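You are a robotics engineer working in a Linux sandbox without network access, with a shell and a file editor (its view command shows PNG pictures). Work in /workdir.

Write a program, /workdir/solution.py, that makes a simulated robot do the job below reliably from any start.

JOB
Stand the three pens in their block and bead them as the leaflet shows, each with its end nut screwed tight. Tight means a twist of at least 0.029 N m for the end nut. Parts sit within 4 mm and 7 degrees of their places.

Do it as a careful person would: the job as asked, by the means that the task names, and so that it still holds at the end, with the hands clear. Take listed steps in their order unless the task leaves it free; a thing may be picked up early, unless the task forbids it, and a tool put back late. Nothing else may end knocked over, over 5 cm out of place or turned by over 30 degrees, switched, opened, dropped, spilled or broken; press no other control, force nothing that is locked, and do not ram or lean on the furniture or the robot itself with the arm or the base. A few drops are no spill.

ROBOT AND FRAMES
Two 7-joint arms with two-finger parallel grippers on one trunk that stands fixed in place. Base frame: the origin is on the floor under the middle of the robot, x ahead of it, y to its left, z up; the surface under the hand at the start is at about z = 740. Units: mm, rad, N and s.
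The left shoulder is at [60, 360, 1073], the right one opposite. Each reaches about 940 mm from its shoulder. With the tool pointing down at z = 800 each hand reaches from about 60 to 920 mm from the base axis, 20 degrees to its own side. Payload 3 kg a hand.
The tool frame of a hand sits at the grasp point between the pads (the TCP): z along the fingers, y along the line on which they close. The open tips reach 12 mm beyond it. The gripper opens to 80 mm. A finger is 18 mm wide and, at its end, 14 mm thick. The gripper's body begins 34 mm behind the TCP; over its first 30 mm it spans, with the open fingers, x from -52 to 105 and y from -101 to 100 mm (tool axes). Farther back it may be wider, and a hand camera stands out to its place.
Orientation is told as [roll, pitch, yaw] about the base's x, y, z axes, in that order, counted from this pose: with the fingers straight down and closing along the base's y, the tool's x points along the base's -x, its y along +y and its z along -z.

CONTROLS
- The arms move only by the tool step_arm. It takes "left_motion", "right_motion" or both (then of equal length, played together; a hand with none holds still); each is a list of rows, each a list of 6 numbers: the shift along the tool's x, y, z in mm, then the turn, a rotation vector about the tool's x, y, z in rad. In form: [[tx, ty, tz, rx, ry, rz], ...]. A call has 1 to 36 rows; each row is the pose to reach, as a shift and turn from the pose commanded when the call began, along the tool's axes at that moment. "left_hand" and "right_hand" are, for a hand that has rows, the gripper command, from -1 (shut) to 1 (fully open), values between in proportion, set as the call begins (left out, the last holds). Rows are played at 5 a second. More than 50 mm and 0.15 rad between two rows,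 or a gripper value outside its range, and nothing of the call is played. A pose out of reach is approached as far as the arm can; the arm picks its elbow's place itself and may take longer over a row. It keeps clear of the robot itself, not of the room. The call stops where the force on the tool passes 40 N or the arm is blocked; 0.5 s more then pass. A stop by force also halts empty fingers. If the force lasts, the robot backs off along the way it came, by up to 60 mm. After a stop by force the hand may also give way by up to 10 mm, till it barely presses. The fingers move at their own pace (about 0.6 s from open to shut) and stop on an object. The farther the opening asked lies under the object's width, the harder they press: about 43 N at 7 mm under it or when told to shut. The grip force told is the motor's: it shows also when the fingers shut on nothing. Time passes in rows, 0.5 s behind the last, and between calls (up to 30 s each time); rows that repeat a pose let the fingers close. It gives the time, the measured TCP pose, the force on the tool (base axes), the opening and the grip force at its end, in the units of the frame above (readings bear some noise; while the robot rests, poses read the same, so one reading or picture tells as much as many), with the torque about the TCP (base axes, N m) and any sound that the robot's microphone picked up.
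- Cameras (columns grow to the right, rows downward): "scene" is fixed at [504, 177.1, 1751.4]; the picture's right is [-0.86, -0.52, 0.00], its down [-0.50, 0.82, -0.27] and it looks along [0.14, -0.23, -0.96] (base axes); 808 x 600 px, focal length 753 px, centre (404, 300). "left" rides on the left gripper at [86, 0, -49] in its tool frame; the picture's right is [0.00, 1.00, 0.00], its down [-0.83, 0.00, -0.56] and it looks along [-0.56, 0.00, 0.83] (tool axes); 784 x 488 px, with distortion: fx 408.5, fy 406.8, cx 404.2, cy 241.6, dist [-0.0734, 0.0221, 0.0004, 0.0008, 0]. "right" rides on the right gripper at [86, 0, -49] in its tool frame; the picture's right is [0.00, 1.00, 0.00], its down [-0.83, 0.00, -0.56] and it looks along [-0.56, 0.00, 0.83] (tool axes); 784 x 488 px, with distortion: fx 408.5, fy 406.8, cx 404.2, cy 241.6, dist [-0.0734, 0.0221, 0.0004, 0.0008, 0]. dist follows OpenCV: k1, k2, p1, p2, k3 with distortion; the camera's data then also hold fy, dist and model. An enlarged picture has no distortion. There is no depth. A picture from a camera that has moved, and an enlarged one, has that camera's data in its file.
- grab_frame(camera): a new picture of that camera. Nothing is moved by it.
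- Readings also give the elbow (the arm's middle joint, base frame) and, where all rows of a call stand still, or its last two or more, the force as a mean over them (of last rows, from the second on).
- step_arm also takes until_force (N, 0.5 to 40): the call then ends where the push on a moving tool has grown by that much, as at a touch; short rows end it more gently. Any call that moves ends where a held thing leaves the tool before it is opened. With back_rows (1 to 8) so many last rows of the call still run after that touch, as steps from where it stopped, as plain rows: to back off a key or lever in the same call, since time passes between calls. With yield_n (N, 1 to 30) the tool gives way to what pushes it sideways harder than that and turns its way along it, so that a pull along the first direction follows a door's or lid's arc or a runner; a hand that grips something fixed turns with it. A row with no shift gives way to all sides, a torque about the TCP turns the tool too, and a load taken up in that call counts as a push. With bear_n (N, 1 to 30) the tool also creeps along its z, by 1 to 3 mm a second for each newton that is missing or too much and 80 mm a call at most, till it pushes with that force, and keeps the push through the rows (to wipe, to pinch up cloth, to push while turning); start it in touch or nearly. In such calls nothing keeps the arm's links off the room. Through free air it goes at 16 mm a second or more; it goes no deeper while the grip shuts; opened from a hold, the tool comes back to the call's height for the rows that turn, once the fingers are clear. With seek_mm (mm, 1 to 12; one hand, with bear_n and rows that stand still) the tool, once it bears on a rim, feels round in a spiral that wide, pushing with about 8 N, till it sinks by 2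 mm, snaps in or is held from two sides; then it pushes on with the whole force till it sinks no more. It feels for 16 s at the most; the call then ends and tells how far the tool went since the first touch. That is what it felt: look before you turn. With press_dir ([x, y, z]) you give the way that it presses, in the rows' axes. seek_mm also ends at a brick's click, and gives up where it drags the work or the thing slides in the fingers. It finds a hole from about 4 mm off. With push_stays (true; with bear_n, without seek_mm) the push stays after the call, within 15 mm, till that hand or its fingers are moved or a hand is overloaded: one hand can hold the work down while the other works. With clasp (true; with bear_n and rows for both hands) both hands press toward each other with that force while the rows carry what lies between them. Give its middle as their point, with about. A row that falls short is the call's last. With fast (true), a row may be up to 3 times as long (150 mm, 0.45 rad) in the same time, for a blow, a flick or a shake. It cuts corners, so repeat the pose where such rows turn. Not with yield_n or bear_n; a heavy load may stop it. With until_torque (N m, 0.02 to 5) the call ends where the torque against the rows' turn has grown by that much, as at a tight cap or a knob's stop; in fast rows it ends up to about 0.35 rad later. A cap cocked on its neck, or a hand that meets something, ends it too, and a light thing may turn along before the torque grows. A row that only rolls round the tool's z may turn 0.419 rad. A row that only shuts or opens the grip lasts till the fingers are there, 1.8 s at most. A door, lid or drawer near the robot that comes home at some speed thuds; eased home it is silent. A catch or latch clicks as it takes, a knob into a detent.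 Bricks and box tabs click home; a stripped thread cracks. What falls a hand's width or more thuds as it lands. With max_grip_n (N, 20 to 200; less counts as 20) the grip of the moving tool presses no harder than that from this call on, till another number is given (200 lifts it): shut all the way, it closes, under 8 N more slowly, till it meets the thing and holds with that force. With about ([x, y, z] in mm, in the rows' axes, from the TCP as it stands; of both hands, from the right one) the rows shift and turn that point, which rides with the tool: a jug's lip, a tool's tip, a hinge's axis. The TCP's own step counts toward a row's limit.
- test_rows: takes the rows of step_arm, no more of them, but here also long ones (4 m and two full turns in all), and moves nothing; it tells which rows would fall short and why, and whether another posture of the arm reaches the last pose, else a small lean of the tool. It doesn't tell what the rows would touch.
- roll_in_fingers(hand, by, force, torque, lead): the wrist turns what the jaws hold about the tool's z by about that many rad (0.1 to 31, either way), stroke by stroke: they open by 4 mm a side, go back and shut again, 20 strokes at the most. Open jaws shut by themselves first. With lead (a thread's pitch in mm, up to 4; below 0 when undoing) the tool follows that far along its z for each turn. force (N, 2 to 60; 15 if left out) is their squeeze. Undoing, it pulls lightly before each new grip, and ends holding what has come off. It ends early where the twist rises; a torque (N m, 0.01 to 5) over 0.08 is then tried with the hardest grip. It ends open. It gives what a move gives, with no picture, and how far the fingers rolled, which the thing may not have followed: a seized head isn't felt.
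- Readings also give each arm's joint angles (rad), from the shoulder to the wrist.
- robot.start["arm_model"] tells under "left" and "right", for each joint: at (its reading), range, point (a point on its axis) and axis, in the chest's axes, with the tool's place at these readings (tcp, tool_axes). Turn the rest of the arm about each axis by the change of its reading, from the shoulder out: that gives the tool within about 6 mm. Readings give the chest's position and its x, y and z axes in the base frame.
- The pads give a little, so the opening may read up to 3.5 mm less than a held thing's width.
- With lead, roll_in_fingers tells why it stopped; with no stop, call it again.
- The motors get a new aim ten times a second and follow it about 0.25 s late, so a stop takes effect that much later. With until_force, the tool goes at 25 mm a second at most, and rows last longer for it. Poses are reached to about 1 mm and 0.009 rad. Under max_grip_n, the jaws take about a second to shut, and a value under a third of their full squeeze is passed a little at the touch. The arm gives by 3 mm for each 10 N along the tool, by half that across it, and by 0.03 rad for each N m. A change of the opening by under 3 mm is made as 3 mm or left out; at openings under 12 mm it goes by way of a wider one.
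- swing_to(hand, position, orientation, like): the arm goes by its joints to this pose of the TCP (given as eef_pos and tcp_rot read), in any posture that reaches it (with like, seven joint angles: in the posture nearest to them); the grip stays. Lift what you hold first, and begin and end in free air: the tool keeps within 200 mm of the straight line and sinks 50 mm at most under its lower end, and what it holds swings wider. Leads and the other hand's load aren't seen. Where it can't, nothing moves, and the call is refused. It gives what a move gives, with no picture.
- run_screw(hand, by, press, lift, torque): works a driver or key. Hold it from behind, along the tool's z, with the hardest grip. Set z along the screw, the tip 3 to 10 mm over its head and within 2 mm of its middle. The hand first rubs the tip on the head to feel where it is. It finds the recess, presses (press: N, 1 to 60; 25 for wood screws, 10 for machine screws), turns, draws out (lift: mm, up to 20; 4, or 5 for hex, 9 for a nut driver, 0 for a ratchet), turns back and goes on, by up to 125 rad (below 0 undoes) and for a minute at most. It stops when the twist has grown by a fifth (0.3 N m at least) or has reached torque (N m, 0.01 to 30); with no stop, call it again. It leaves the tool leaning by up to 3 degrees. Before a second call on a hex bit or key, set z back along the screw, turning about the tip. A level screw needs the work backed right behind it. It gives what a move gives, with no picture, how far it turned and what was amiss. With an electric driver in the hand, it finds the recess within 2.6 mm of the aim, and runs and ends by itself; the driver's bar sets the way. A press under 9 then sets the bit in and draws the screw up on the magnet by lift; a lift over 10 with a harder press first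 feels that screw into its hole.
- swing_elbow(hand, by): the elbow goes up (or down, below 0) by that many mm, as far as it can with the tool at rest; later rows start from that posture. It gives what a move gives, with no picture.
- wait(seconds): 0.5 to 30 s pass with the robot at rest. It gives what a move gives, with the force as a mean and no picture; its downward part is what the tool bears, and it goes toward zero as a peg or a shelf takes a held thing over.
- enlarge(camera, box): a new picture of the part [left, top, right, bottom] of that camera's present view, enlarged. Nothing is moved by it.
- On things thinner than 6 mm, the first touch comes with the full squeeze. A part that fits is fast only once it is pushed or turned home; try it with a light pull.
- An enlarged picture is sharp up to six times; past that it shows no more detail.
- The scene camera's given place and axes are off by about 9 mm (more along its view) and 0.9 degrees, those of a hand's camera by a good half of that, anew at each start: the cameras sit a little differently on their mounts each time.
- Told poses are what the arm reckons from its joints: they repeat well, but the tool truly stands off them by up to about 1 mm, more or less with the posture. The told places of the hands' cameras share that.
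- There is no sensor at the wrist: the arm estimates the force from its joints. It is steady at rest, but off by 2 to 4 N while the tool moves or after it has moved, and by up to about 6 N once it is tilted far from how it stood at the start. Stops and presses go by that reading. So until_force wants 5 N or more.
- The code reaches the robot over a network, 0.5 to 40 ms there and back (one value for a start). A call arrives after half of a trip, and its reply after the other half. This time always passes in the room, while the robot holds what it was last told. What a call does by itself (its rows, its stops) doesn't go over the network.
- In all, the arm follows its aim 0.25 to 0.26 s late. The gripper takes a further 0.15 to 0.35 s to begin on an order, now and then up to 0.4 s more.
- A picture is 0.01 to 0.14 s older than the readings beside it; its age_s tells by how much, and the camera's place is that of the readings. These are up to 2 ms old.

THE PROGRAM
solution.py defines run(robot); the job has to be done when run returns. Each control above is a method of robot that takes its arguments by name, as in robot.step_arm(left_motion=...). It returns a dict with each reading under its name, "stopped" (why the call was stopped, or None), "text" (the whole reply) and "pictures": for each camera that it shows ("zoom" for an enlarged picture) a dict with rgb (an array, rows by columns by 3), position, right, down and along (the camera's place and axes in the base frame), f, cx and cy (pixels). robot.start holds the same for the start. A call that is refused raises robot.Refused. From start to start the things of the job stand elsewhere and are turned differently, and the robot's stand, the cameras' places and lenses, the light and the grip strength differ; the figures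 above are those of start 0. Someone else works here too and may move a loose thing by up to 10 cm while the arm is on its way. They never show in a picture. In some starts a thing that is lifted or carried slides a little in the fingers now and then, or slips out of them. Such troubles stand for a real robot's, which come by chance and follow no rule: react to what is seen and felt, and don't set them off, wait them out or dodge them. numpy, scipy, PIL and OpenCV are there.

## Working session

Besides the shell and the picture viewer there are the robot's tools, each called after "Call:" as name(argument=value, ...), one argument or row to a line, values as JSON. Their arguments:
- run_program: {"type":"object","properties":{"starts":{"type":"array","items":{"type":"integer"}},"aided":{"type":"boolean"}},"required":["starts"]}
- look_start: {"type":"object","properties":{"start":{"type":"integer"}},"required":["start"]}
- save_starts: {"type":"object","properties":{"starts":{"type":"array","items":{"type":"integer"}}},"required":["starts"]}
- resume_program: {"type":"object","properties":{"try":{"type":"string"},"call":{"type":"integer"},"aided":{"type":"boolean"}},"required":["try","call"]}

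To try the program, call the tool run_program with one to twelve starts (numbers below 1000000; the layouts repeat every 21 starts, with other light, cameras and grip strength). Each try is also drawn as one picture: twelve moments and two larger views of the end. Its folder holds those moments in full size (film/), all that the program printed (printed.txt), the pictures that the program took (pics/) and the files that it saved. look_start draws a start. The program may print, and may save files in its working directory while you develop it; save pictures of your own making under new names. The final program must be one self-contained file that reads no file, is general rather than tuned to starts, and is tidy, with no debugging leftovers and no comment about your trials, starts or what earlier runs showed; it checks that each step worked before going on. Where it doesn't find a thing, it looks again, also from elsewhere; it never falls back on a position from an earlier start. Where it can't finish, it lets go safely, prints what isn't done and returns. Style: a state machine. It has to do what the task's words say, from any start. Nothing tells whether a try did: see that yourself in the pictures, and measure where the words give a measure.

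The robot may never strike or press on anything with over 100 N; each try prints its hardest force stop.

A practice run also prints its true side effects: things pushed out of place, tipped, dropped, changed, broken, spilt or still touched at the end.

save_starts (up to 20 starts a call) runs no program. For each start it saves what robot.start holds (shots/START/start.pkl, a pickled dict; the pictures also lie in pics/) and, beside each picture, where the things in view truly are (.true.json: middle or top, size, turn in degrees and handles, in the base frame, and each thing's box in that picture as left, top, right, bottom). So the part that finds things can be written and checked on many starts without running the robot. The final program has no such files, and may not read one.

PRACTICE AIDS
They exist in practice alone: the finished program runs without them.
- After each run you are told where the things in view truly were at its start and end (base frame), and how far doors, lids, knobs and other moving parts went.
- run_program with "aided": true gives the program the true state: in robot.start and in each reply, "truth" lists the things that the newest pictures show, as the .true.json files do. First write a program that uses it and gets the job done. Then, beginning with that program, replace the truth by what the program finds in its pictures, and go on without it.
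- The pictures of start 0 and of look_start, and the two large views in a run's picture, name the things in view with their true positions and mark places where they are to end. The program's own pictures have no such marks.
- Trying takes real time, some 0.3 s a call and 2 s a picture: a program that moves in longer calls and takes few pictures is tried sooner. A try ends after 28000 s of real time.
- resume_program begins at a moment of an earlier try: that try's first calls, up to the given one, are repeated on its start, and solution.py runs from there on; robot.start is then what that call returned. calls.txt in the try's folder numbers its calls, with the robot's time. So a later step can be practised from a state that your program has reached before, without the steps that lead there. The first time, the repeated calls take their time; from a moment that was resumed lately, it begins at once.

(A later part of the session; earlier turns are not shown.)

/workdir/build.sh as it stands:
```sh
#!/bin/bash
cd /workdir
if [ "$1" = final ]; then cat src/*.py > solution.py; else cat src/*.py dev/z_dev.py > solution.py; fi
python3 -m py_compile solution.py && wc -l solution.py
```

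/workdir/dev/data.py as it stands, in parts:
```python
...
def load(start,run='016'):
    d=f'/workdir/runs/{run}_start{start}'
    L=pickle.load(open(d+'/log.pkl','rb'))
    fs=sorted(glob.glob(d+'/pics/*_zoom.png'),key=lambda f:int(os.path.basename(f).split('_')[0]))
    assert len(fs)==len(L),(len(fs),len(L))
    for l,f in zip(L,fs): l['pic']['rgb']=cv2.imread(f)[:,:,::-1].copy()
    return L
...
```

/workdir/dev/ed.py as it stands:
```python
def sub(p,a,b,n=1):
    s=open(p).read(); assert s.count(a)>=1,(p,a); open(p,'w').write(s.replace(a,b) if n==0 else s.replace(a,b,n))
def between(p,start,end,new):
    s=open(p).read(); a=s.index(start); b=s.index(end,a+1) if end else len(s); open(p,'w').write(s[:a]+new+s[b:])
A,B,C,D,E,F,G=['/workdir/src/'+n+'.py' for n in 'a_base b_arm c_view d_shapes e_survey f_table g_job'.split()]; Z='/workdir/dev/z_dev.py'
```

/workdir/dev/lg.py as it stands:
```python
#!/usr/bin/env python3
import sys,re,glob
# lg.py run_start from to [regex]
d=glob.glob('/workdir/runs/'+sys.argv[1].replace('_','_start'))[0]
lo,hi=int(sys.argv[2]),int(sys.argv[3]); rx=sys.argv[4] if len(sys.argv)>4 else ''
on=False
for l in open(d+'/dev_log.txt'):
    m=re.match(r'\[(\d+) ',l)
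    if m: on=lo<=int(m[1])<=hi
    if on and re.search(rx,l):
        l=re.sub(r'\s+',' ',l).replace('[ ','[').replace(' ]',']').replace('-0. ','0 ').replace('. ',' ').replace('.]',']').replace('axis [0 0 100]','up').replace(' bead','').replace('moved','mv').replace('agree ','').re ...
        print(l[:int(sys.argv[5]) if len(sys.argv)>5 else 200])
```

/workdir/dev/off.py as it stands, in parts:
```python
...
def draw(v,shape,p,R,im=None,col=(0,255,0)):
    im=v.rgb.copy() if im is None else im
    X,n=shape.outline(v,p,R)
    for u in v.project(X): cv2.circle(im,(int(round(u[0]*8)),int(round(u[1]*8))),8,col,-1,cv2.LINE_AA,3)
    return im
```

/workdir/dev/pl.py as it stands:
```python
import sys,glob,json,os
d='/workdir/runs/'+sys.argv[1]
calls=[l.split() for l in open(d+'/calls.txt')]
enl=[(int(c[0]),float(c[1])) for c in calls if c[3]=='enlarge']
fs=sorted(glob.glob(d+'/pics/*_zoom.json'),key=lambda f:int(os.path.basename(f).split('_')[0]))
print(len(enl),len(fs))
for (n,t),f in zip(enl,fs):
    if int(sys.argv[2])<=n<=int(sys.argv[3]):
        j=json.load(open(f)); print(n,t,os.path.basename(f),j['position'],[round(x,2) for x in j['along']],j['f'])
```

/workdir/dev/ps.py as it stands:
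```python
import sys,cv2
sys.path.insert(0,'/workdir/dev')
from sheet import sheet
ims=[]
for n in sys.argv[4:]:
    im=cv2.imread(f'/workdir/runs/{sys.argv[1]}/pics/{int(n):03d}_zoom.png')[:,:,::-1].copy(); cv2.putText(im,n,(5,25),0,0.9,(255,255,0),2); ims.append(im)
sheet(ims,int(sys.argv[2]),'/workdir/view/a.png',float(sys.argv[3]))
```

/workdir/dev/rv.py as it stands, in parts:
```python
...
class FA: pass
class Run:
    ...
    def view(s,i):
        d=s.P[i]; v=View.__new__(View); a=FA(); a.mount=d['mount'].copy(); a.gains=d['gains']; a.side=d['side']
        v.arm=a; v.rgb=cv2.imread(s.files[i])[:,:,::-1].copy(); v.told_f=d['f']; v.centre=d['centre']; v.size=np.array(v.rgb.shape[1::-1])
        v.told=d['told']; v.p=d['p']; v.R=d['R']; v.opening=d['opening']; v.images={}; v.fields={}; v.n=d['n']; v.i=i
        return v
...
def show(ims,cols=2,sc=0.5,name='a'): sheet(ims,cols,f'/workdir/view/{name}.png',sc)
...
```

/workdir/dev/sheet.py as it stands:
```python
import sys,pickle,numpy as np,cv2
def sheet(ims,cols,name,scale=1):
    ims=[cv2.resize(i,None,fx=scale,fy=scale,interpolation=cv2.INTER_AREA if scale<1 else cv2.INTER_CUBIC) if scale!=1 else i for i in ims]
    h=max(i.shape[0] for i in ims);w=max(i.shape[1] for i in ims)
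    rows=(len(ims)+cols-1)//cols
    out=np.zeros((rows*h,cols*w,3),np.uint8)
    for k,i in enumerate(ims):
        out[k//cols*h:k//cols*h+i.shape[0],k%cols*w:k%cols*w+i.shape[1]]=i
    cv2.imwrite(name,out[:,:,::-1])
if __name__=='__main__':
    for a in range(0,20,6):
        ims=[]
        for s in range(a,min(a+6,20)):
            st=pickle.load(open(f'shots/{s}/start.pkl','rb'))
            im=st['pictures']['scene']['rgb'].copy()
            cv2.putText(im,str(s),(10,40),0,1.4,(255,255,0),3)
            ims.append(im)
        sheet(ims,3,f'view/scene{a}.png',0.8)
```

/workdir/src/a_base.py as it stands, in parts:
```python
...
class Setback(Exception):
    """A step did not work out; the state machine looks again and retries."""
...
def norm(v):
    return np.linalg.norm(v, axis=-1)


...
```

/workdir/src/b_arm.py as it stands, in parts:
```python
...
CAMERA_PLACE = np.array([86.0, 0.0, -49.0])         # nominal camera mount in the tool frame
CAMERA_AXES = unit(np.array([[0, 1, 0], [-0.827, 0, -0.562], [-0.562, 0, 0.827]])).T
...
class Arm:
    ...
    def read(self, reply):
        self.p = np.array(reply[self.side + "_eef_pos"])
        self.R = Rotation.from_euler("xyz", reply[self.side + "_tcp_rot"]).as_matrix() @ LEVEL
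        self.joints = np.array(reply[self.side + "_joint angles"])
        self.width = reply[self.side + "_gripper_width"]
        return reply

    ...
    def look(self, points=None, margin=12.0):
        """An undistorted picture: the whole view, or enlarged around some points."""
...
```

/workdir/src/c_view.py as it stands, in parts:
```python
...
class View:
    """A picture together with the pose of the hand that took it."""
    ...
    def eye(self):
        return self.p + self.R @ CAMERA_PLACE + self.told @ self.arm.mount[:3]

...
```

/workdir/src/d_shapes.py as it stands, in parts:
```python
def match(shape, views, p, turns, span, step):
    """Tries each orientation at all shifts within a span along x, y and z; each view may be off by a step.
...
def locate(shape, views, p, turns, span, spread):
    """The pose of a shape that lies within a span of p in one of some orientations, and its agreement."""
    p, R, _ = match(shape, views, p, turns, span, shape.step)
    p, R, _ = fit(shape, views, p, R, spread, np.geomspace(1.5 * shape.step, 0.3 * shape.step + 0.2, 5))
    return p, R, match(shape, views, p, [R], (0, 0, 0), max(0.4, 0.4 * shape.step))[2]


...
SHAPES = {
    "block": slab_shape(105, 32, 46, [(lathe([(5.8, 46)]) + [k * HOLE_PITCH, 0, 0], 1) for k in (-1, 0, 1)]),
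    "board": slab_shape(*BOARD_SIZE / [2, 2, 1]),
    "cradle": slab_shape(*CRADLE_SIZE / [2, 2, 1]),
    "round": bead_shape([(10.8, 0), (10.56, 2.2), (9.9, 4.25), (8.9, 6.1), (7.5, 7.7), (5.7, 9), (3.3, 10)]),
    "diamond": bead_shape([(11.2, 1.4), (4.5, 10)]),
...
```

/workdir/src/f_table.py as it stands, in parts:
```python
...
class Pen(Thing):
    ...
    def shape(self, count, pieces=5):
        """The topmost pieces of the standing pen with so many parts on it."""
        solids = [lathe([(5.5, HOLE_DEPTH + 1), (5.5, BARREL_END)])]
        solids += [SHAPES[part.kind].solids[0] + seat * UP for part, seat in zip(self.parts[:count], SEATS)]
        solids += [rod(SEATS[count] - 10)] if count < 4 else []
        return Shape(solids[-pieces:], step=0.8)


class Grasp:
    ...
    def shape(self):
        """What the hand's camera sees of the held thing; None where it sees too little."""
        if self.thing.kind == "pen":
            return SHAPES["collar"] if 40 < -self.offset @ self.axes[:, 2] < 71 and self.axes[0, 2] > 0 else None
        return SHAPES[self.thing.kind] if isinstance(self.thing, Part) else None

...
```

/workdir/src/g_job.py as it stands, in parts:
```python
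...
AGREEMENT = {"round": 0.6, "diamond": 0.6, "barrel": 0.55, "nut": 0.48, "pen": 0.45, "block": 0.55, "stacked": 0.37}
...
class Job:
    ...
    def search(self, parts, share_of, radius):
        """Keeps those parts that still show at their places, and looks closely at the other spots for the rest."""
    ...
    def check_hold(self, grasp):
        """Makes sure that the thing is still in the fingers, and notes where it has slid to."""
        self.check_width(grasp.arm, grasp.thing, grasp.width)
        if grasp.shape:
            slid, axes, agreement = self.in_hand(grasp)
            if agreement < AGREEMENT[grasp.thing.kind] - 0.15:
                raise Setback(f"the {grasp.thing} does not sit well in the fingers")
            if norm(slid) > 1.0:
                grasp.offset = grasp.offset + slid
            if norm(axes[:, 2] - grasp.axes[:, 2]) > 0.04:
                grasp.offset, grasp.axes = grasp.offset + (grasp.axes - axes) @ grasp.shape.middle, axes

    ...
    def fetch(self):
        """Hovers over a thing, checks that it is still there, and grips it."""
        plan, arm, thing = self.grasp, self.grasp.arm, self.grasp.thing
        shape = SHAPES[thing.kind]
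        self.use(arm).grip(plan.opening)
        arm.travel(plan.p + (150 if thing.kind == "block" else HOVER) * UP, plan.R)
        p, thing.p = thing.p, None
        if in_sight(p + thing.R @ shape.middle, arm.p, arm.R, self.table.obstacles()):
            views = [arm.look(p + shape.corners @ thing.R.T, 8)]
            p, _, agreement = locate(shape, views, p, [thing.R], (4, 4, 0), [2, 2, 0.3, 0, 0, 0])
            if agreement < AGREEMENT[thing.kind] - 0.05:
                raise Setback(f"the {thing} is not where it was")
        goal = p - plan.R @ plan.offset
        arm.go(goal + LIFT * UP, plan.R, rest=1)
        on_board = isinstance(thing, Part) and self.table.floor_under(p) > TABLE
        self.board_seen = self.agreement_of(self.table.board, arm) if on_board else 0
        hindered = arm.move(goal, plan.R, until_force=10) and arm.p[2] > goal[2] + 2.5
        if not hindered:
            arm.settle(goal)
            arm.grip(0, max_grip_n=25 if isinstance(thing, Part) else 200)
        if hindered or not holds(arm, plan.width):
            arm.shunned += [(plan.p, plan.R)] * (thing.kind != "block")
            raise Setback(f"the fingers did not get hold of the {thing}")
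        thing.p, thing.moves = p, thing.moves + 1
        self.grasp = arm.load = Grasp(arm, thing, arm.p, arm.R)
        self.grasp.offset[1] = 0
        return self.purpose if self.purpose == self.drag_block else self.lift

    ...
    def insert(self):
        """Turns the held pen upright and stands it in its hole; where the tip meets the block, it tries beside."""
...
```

```bash
cd /workdir; python3 dev/pl.py 062_start171 650 716; echo; python3 dev/pl.py 062_start171 790 804;echo;  python3 dev/pl.py 062_start171 850 923
```

```text
297 297
653 817.0 706_zoom.json [705.9, 140.1, 802.5] [0.54, -0.14, -0.83] 894.9
655 818.5 708_zoom.json [705.5, 141.0, 831.6] [0.54, -0.14, -0.83] 890.7
660 824.8 714_zoom.json [511.8, 59.7, 983.5] [0.49, -0.27, -0.83] 1159.3
662 826.2 716_zoom.json [555.6, 139.6, 985.8] [0.49, -0.27, -0.83] 1189.9
663 826.7 717_zoom.json [555.5, 139.3, 985.7] [0.49, -0.27, -0.83] 890.7
671 833.5 725_zoom.json [529.9, 102.4, 974.2] [0.46, -0.25, -0.85] 1550.6
675 836.3 729_zoom.json [515.1, 58.7, 988.0] [0.46, -0.25, -0.85] 1208.5
677 837.6 731_zoom.json [558.0, 138.1, 988.6] [0.46, -0.25, -0.85] 1220.3
678 838.0 732_zoom.json [557.9, 137.9, 988.5] [0.46, -0.25, -0.85] 882.6
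685 843.8 739_zoom.json [531.2, 100.4, 973.9] [0.46, -0.26, -0.85] 1551.7
689 846.5 743_zoom.json [515.5, 59.0, 986.7] [0.46, -0.25, -0.85] 1193.7
691 847.9 745_zoom.json [557.7, 137.2, 989.1] [0.46, -0.25, -0.85] 1228.9
692 848.2 746_zoom.json [557.7, 137.1, 989.1] [0.46, -0.26, -0.85] 882.6
699 854.1 753_zoom.json [530.1, 100.8, 974.3] [0.46, -0.25, -0.85] 1538.9
715 882.0 770_zoom.json [562.9, -380.1, 1122.6] [0.41, 0.0, -0.91] 381.8

297 297
791 977.4 848_zoom.json [527.5, 102.4, 989.2] [0.5, -0.27, -0.83] 1527.4
796 985.9 853_zoom.json [793.7, 47.4, 839.1] [-0.7, -0.19, -0.69] 1260.0
803 997.2 860_zoom.json [562.9, -382.1, 1123.0] [0.41, 0.01, -0.91] 381.8

297 297
850 1059.6 908_zoom.json [598.7, 146.1, 976.6] [0.49, -0.27, -0.83] 2427.4
857 1073.5 916_zoom.json [797.8, 45.1, 839.6] [-0.7, -0.19, -0.69] 1302.4
862 1078.8 921_zoom.json [797.4, 45.3, 785.1] [-0.7, -0.18, -0.69] 974.5
864 1080.3 923_zoom.json [797.7, 44.3, 814.6] [-0.7, -0.18, -0.69] 969.5
869 1087.9 928_zoom.json [508.7, 9.2, 963.8] [0.6, -0.4, -0.69] 1017.4
871 1089.3 930_zoom.json [557.1, 82.4, 965.9] [0.61, -0.4, -0.69] 1037.6
872 1089.8 931_zoom.json [557.1, 82.2, 965.8] [0.61, -0.4, -0.69] 969.5
879 1097.2 938_zoom.json [532.8, 45.4, 952.6] [0.6, -0.4, -0.69] 1470.4
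882 1099.2 941_zoom.json [508.0, 7.8, 964.2] [0.6, -0.4, -0.69] 1022.5
884 1100.6 943_zoom.json [558.5, 82.7, 966.3] [0.6, -0.4, -0.69] 1037.1
885 1101.1 944_zoom.json [558.4, 82.5, 966.2] [0.6, -0.4, -0.69] 969.5
892 1107.0 951_zoom.json [531.3, 46.6, 952.5] [0.6, -0.4, -0.69] 1482.0
896 1109.8 955_zoom.json [508.0, 8.1, 964.2] [0.61, -0.4, -0.69] 1016.9
898 1111.3 957_zoom.json [558.0, 83.3, 966.5] [0.61, -0.4, -0.69] 1043.4
899 1111.7 958_zoom.json [557.9, 83.3, 966.5] [0.61, -0.4, -0.69] 969.5
907 1118.7 966_zoom.json [530.0, 45.7, 952.3] [0.61, -0.4, -0.69] 1478.4
922 1147.8 982_zoom.json [563.6, -381.7, 1123.3] [0.41, 0.0, -0.91] 381.8
```

```bash
cd /workdir; python3 dev/ps.py 062_start171 4 0.48 706 714 717 725 729 731 739 753 921 928 930 931 938 951 966 908
```

```text
(no output)
```

View /workdir/view/a.png

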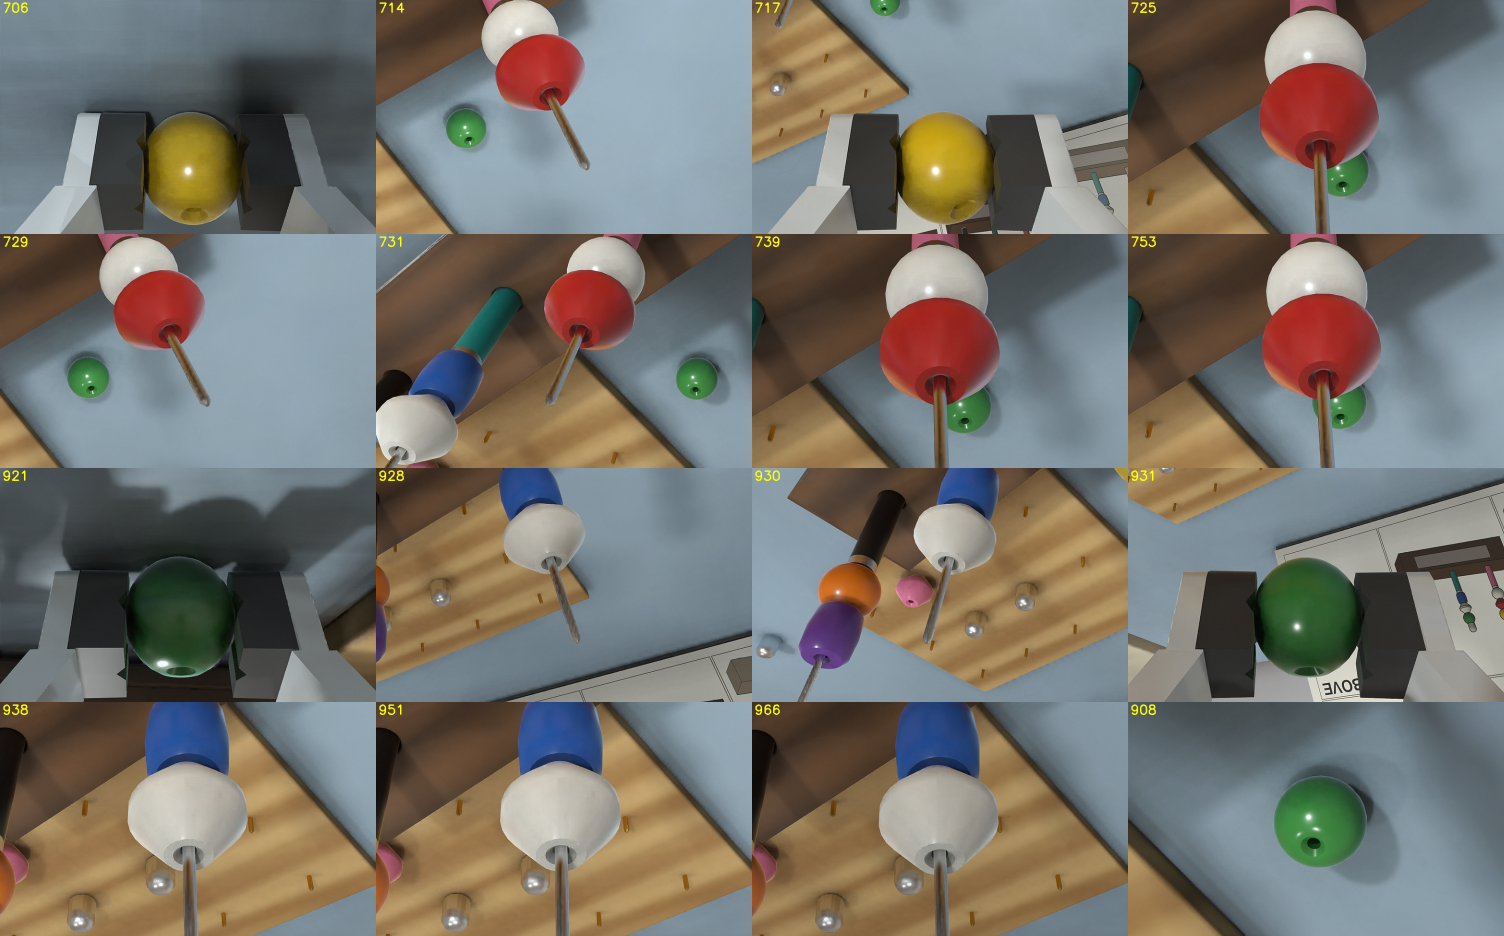

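```bash
cd /workdir; cat > dev/fs2.py <<'E'
import glob,re,sys,numpy as np
np.set_printoptions(precision=1,suppress=True,linewidth=200)
num=lambda s: np.array([float(x) for x in s.split()])
for f in sorted(sum((glob.glob(f'/workdir/runs/{r}_*/dev_log.txt') for r in sys.argv[1:]),[])):
    state=None;k=0;L=open(f).read().split('\n')
    for i,l in enumerate(L):
        m=re.match(r'\[(\d+) \d+s\] (\w+) ?(.*)',l)
        if m and m[2]!='SETBACK':
            state=m[2];k=0;prev=''
            if state=='fetch': thing=re.split(r' (left|right)',m[3])[0]
            continue
        m=re.search(r'\[(\d+) .*locate (\d) \[(.*?)\] moved \[(.*?)\] axis .* agree ([\d.]+) \| (.*?) err \[(.*?)\]',l)
        if m and state in('lift','thread') and 'pen' not in thing:
            held = (state=='lift' and k==1) or (state=='thread' and prev=='2'); k+=1; prev=m[2]
            if held and np.linalg.norm(num(m[4]))>1.6:
                nxt=[re.sub(r'\[.*?\] ','',x,1)[:45] for x in L[i+1:i+14] if re.match(r'\[\d+ \d+s\] \w',x)][:2]
                print(f.split('/')[-2][9:],m[1],state,thing,num(m[4]),m[5],'err',num(m[7]),nxt[0][:50])
E
python3 dev/fs2.py 054 056 057 060
```

```text
116 774 lift steel nut [-0.  -0.   1.7] 0.65 err [-0.3  0.6  0.8] thread steel nut right [ 842.3 -328.6  761.6]
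129 287 lift steel nut [ 0.  -0.  -4.6] 0.67 err [-1.8 -1.9 -4.8] set_down steel nut right [ 645.8 -262.1  756.
129 721 thread red diamond bead [ 0.   0.  -2.7] 0.87 err [-0.2  0.4  0.6] choose 
130 666 lift yellow round bead [-0.   0.  -3.3] 0.83 err [-0.6  0.3 -0.9] thread yellow round bead left [885.4 111.5 75
133 1020 thread orange round bead [-0.1  0.  -1.8] 0.74 err [-0.8 -0.2  0.1] SETBACK the orange round bead does not go ont
145 440 thread white round bead [0.  0.  2.7] 0.61 err [-1.  -0.5  0.6] SETBACK the white round bead does not go onto
145 616 thread orange round bead [-0.1 -0.2 -2.7] 0.79 err [ 1.  -1.1 -2.5] choose 
146 1008 lift steel nut [-0.  -0.  -5.4] 0.33 err [ 0.7 -0.9 -5.5] SETBACK the steel nut does not sit well in th
147 233 lift steel nut [-0.  -0.   1.8] 0.58 err [-0.3 -3.3  2. ] set_down steel nut right [ 834.4 -345.3  764.
157 336 lift steel nut [-0.   0.  -4.2] 0.55 err [ 0.  -0.4 -5.6] set_down steel nut right [ 725.3 -261.4  756./workdir/dev/fs2.py:16: DeprecationWarning: 'count' is passed as positional argument
  nxt=[re.sub(r'\[.*?\] ','',x,1)[:45] for x in L[i+1:i+14] if re.match(r'\[\d+ \d+s\] \w',x)][:2]
```

```bash
cd /workdir; python3 dev/pl.py 062_start163 0 2000 | awk 'NR>1' > /tmp/p163; grep -n "1122\|1123\|1121" /tmp/p163 | awk 'NR%6==1' | head -4 | cut -c1-60; grep -n "NARROW_BASE\b.*=\|^WIDE_BASE\|HOVER.*=" src/*.py | head; sed -n '/^def low_way/,/^$/p' src/f_table.py
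```

```text
1:3 4.3 003_zoom.json [563.4, -379.3, 1123.0] [0.41, 0.0, -0
134:586 712.4 637_zoom.json [562.7, -378.6, 1122.8] [0.41, -
219:849 1046.8 908_zoom.json [563.0, -218.3, 1121.8] [0.41, 
239:907 1123.0 967_zoom.json [603.3, 136.6, 1141.7] [0.16, -
src/f_table.py:14:WIDE_BASE, NARROW_BASE, HOVER, LIFT = 60.0, 45.0, 55.0, 30.0
def low_way(arm, course, balls, levels):
    """The poses that take a loaded hand along a course, climbing to a higher level only where it must; or None."""
    last = course[0]
    way = [(at_height(last[0], levels[0]), last[1])]
    for (p, R), (q, Q) in zip(course, course[1:]):
        for place, axes in poses_between((p, R), (q, Q), int(norm(q - p) / 30) + 4):
            step = next((k for k, z in enumerate(levels) if fits(arm, at_height(place, z), axes, 40, balls, 15)), None)
            if step is None:
                return None
            if step:
                way += [(at_height(last[0], z), last[1]) for z in (levels[0], levels[step])]
            levels, last = levels[step:], (place, axes)
        way.append((at_height(q, levels[0]), Q))
    return way
```

```bash
cd /workdir; python3 dev/pl.py 062_start163 545 590; sed -n 562,586p runs/062_start163/calls.txt | tr '\n' ';'; python3 dev/ps.py 062_start163 3 0.65 637 639 641 644 646 648
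```

```text
291 291
547 667.0 597_zoom.json [520.8, -0.8, 964.5] [0.6, -0.4, -0.69] 1073.0
549 668.5 599_zoom.json [569.4, 71.9, 968.2] [0.6, -0.4, -0.69] 1106.6
550 668.9 600_zoom.json [569.3, 72.0, 968.0] [0.6, -0.4, -0.69] 1048.8
559 677.7 609_zoom.json [547.7, 34.3, 969.9] [0.6, -0.4, -0.7] 1505.9
565 688.5 615_zoom.json [590.9, -74.5, 890.8] [0.15, -0.09, -0.98] 1342.9
572 695.5 623_zoom.json [591.3, -74.2, 835.6] [0.16, -0.09, -0.98] 795.6
574 696.9 625_zoom.json [591.0, -74.1, 865.2] [0.16, -0.09, -0.98] 799.0
586 712.4 637_zoom.json [562.7, -378.6, 1122.8] [0.41, -0.0, -0.91] 381.8
588 714.0 639_zoom.json [563.4, -219.6, 1123.1] [0.4, 0.0, -0.91] 381.8
590 715.8 641_zoom.json [563.1, -59.1, 1123.0] [0.41, -0.0, -0.91] 381.8
562 682.7 s step_arm;563 685.8 s swing_to;564 688.5 s step_arm;565 688.5 s enlarge;566 689.5 s step_arm;567 691.3 s step_arm;568 692.2 s step_arm;569 693.2 s step_arm;570 694.1 s step_arm;571 695.4 s step_arm;572 695.5 s enlarge;573 696.9 s step_arm;574 696.9 s enlarge;575 697.8 s step_arm;576 698.9 s step_arm;577 700.0 s step_arm;578 701.1 s step_arm;579 702.5 s step_arm;580 703.4 s step_arm;581 705.8 s swing_to;582 706.8 s step_arm;583 708.1 s step_arm;584 709.9 s step_arm;585 712.3 s step_arm;586 712.4 s enlarge;[ WARN:0@0.044] global loadsave.cpp:275 findDecoder imread_('/workdir/runs/062_start163/pics/644_zoom.png'): can't open/read file: check file path/integrity
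Traceback (most recent call last):
  File "/workdir/dev/ps.py", line 6, in <module>
    im=cv2.imread(f'/workdir/runs/{sys.argv[1]}/pics/{int(n):03d}_zoom.png')[:,:,::-1].copy(); cv2.putText(im,n,(5,25),0,0.9,(255,255,0),2); ims.append(im)
       ~~~~~~~~~~~~~~~~~~~~~~~~~~~~~~~~~~~~~~~~~~~~~~~~~~~~~~~~~~~~~~~~~~~~~^^^^^^^^^^
TypeError: 'NoneType' object is not subscriptable
```

```bash
cd /workdir; sed -n '/^class View/,/def project/p' src/c_view.py; cat > /tmp/t169.py <<'E'
import sys,json
sys.path.insert(0,'/workdir/dev')
from rv import *
def mk(run,n,opening):
    j=json.load(open(f'/workdir/runs/{run}/pics/{n:03d}_zoom.json')); j['rgb']=cv2.imread(f'/workdir/runs/{run}/pics/{n:03d}_zoom.png')[:,:,::-1].copy()
    a=FA(); a.mount=np.zeros(7); a.gains=np.ones(3); a.side='right'; a.width=opening
    C=np.array([j['right'],j['down'],j['along']]).T
    a.R=C@CAMERA_AXES.T; a.p=np.array(j['position'])-a.R@CAMERA_PLACE
    return View(j,a)
v=mk('062_start169',1121,24)
print(v.p)
p=np.array([v.p[0],v.p[1],757.])
import time
for span in (4,9,12):
    t=time.time(); q,_,g=locate(SHAPES['nut'],[v],p,[np.eye(3)],(span,span,0),[2,2,0.3,0,0,0]); print(span,q-p,g,time.time()-t)
E
python3 /tmp/t169.py
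```

```text
class View:
    """A picture together with the pose of the hand that took it."""

    def __init__(self, picture, arm):
        self.arm, self.rgb, self.told_f = arm, picture["rgb"], picture["f"]
        self.centre = np.array([picture["cx"], picture["cy"]]) - 0.5
        self.size = np.array(self.rgb.shape[1::-1])
        self.told = Rotation.from_matrix(np.c_[picture["right"], picture["down"], picture["along"]]).as_matrix()
        self.p, self.R, self.opening = arm.p, self.told @ CAMERA_AXES.T, arm.width
        self.images, self.fields = {}, {}

    @property
    def f(self):
        return self.told_f * (1 + self.arm.mount[6])

    @property
    def axes(self):
        return self.told @ turn(self.arm.mount[3:6])

    @property
    def eye(self):
        return self.p + self.R @ CAMERA_PLACE + self.told @ self.arm.mount[:3]

    def project(self, points):
[ 691.73 -292.45  814.86]
4 [-3.87 -1.45 -0.02] 0.6712980382582721 0.07221388816833496
9 [-3.87 -1.45 -0.02] 0.6712980382582721 0.007854223251342773
12 [-3.87 -1.45 -0.02] 0.6712980382582721 0.0074541568756103516
```

```bash
cd /workdir; cat >> /tmp/t169.py <<'E'
ims=[]
for n,z in((1121,756.),(1092,756.),(1127,756.),(1099,756.)):
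    v=mk('062_start169',n,24 if n in(1121,1092) else 12)
    p=np.array([v.p[0],v.p[1],z])
    q,_,g=locate(SHAPES['nut'],[v],p,[np.eye(3)],(12,12,0),[2,2,0.3,0,0,0]); print(n,v.p,v.centre,q,q-p,g)
    ims.append(draw(v,SHAPES['nut'],q,np.eye(3)))
    print([ '%.2f'%match(SHAPES['nut'],[v],q+[dx,0,0],[np.eye(3)],(0,1,0),0.4)[2] for dx in range(-10,7)])
show(ims,2,0.9)
E
python3 /tmp/t169.py
```

```text
[ 691.73 -292.45  814.86]
4 [-3.87 -1.45 -0.02] 0.6712980382582721 0.09891605377197266
9 [-3.87 -1.45 -0.02] 0.6712980382582721 0.02993178367614746
12 [-3.87 -1.45 -0.02] 0.6712980382582721 0.030553102493286133
1121 [ 691.73 -292.45  814.86] [375.6  17.2] [ 688.8  -294.02  755.97] [-2.93 -1.57 -0.03] 0.7329476963390004
['0.04', '-0.10', '0.04', '0.09', '0.20', '0.31', '0.38', '0.41', '0.46', '0.66', '0.73', '0.61', '0.41', '0.39', '0.39', '0.38', '0.32']
1092 [ 653.58 -234.33  815.82] [380.9  30.3] [ 655.81 -231.01  756.01] [2.24 3.32 0.01] 0.610405044555664
['-0.09', '0.00', '0.08', '0.11', '0.21', '0.31', '0.39', '0.41', '0.58', '0.68', '0.63', '0.44', '0.29', '0.23', '0.18', '0.16', '0.15']
1127 [ 690.28 -294.76  760.45] [ 392.7 -322. ] [ 685.24 -295.16  756.  ] [-5.04 -0.4   0.  ] 0.48184084009241174
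['0.15', '0.14', '0.13', '0.12', '0.13', '0.09', '0.16', '0.19', '0.25', '0.46', '0.48', '0.42', '0.08', '0.12', '0.13', '0.12', '0.09']
1099 [ 649.87 -232.92  760.69] [ 387.9 -286. ] [ 648.97 -233.33  756.  ] [-0.89 -0.41 -0.  ] 0.7163202579204853
['0.05', '0.13', '0.16', '0.14', '0.10', '0.06', '0.26', '0.34', '0.51', '0.69', '0.72', '0.67', '0.59', '0.52', '0.28', '0.06', '0.02']
```

View /workdir/view/a.png

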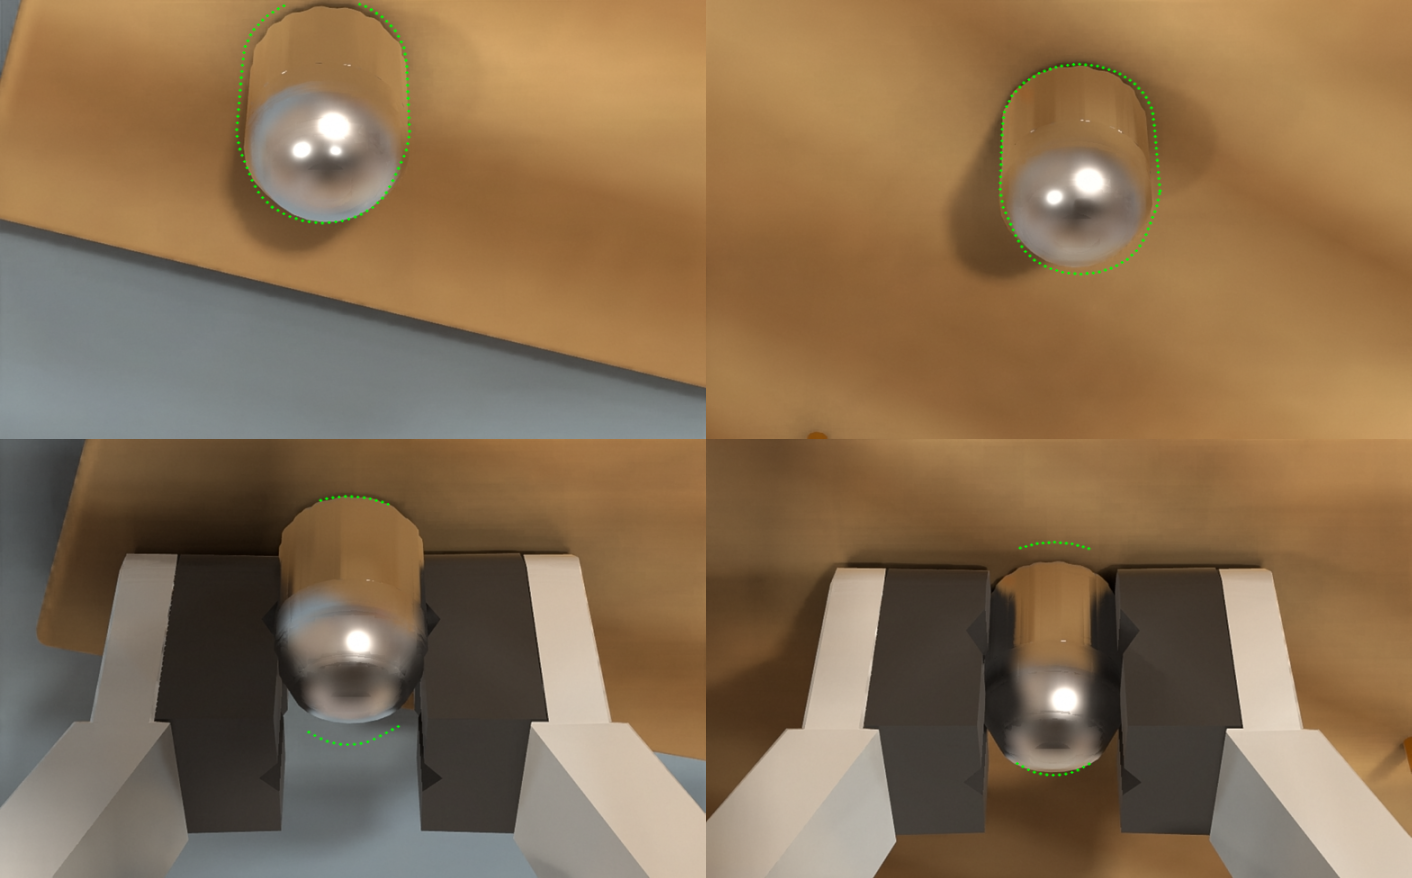

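```bash
cd /workdir; python3 - <<'E'
import sys
sys.path.insert(0,'dev')
from ed import *
sub(G,'''            views = [arm.look(p + shape.corners @ thing.R.T, 8)]
            p, _, agreement = locate(shape, views, p, [thing.R], (4, 4, 0), [2, 2, 0.3, 0, 0, 0])
''','''            views = [arm.look(p + shape.corners @ thing.R.T, 14)]
            p, _, agreement = locate(shape, views, p, [thing.R], (12, 12, 0), [2, 2, 0.3, 0, 0, 0])
''')
sub(G,'''            if agreement < AGREEMENT[grasp.thing.kind] - 0.15:
                raise Setback(f"the {grasp.thing} does not sit well in the fingers")
''','''            astray = self.purpose == self.thread and norm(slid) > 3     # one picture can't tell which way it is off
            if astray or agreement < AGREEMENT[grasp.thing.kind] - 0.15:
                raise Setback(f"the {grasp.thing} does not sit well in the fingers")
''')
E
awk 'length>120' src/*.py | wc -l; grep -n "^def fit" -A48 src/c_view.py src/d_shapes.py | cut -d- -f3- | head -60
```

```text
0
src/c_view.py:140:def fit(shape, views, p, R, spread, reaches, tint=None, calibrate=False):
    """Moves a shape till its outline lies on the pictures' edges.

    The spread tells how far the pose may be off: three shifts and three turns, in base axes. With calibrate, the
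    camera's mount is fitted too. Returns the pose and the share of the outline that found an edge.
    """
    arm = views[0].arm
    spread = np.r_[spread, MOUNT_SPREAD * calibrate] + 1e-6
    moved = np.r_[np.zeros(6), arm.mount * calibrate]
    for reach in reaches:
        middle, slopes, offsets = p + R @ shape.middle, [np.zeros((0, 13))], [np.zeros(0)]
        for view in views:
            points, normals = shape.outline(view, p, R)
            if len(points):
                rays = (points - view.eye) @ view.axes
                radial = (normals * rays[:, :2]).sum(axis=1)
                across = np.c_[normals, -radial / rays[:, 2]]
                outward = across @ view.axes.T
                slopes.append(np.c_[outward, np.cross(points - middle, outward), -across, -np.cross(rays, across),
                                    radial])
                offsets.append(find_edges(view, points, normals, reach, tint if reach > 1.5 else None))
        slopes, offsets = np.vstack(slopes), np.concatenate(offsets)
        step = np.zeros(13)
        for width in (reach, reach / 2, reach / 4, reach / 6):
            weight = 1 / (1 + ((offsets - slopes @ step) / width) ** 2) ** 2 / (0.1 + reach ** 2 / 4)
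            step = np.linalg.solve(slopes.T @ (slopes * weight[:, None]) + np.diag(spread ** -2),
                                   slopes.T @ (weight * offsets) - moved / spread ** 2)
        moved += step
        R = turn(step[3:6]) @ R
        p = middle + step[:3] - R @ shape.middle
        if calibrate:
            arm.mount = moved[6:].copy()
    return p, R, (np.abs(offsets - slopes @ step) < reach / 3).sum() / max(len(offsets), 20)
```

```bash
cd /workdir; cat dev/st.py | head -30; cat > /tmp/tw.py <<'E'
import sys
sys.path.insert(0,'/workdir/dev')
from st import *
import rv
from multiprocessing import Pool
def one(d):
    r=rv.Run(os.path.basename(d)); out=[]
    for f in sorted(glob.glob(d+'/states/*_fetch.pkl')):
        n=int(os.path.basename(f).split('_')[0]); job=load(f); job=job[0] if isinstance(job,tuple) else job
        t=job.grasp.thing
        idx=[i for i,e in enumerate(r.P) if e['n']>n]
        if not idx: continue
        v=r.view(idx[0])
        if abs(v.p[2]-job.grasp.p[2]-(150 if t.kind=='block' else 55))>5: continue
        a=rv.locate(rv.SHAPES[t.kind],[v],t.p,[t.R],(4,4,0),[2,2,0.3,0,0,0]); b=rv.locate(rv.SHAPES[t.kind],[v],t.p,[t.R],(12,12,0),[2,2,0.3,0,0,0])
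        out.append((d[-3:],n,t.kind,a[0]-t.p,a[2],b[0]-t.p,b[2]))
    return out
if __name__=='__main__':
    R=sum(Pool(4).map(one,sorted(glob.glob('/workdir/runs/060_*'))),[])
    print(len(R))
    for x in R:
        if np.linalg.norm(x[3]-x[5])>0.7 or x[6]<0.55: print(*[np.round(y,2) if not isinstance(y,str) else y for y in x])
E
python3 /tmp/tw.py
```

```text
# load a saved state offline
import sys,gzip,pickle,glob; sys.path.insert(0,'/workdir/dev')
from rv import *
class FR:
    class Refused(Exception): pass
def load(path):
    rb=FR()
    class U(pickle.Unpickler):
        def persistent_load(s,k): return rb if k=='robot' else None if k=='view' else globals()[k]
    job,small=U(gzip.open(path)).load(); rb.start=small
    for t in [job.table.block] + job.table.pens + job.table.parts: vars(t).setdefault('fumbles', 0); vars(t).setdefault('leeway', 0); vars(t).setdefault('stuck', False)
    return job
def state(run,n):
    fs=sorted(glob.glob(f'/workdir/runs/{run}/states/*.pkl'),key=lambda f:(int(os.path.basename(f).split('_')[0]),os.path.getmtime(f)))
    f=[f for f in fs if int(os.path.basename(f).split('_')[0])<=n][-1]; print(os.path.basename(f)); return load(f)
236
150 217 nut [ 3.28  2.95 -0.01] 0.04 [-8.69  8.61  0.  ] 0.15
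155 448 pen [ 1.85 -0.26 -0.01] 0.7 [ 6.08 -0.55  0.01] 0.76
158 460 round [-2.1   1.27  0.01] 0.02 [-2.1   1.27  0.01] 0.02
```

```bash
cd /workdir; python3 dev/lg.py 060_155 448 475 . 190 | head -12
```

```text
[448 568s] loc 2 [638.2 341.2 747.1] mv [-4 0.2 -13.2] axis [99.7 -7.5 0.5] 0.69 | pink pen err [-4.8 1.2 2.1] t 90 
[448 568s] loc 2 [578.5 342.5 741.4] mv [-17.1 3.4 -10.6] axis [-99.4 0.5 -10.9] 0.39 | pink pen err [-64.5 2.5 -3.6] t 90 
[448 568s] choose 
[448 568s] fetch pink pen left [621.7 342.4 753.5] [-4.3 0.3] off [-57 0 6.5] 
[452 578s] loc 1 [640 340.9 747.1] mv [1.9 -0.3 -0] axis [99.7 -7.5 0.5] 0.70 | pink pen err [-3 0.9 2.1] t 90 
[456 582s] grip 9.7 
[456 582s] lift 
[457 582s] loc 1 [660.6 339.9 745.6] mv [3.1 -0.3 -0.7] axis [99.7 -7.5 -0.5] 0.78 | pink pen err [17.6 -0.1 0.6] t 90 
[459 584s] loc 1 [660.7 339.7 775] mv [0 0 0.7] axis [99.7 -7.5 -0.2] 0.71 | pink pen err [17.7 -0.3 -0] t 90 
[459 584s] insert pink pen left [623.5 342.6 753.5] [-4.4 0.4] off [-53.8 0 8] 
[472 599s] block 0.46 
[473 599s] loc 1 [610.4 98.7 897.1] mv [-0.4 0.5 -0.1] axis [0.7 -0.6 100] 0.71 | pink pen err [0.4 0.7 18.1] t 0 
```

```bash
cd /workdir; ./build.sh final; df -h /workdir | tail -1; du -sh runs
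```

```text
1966 solution.py
/dev/vda        252G  5.6G   76G   7% /
3.9G	runs
```

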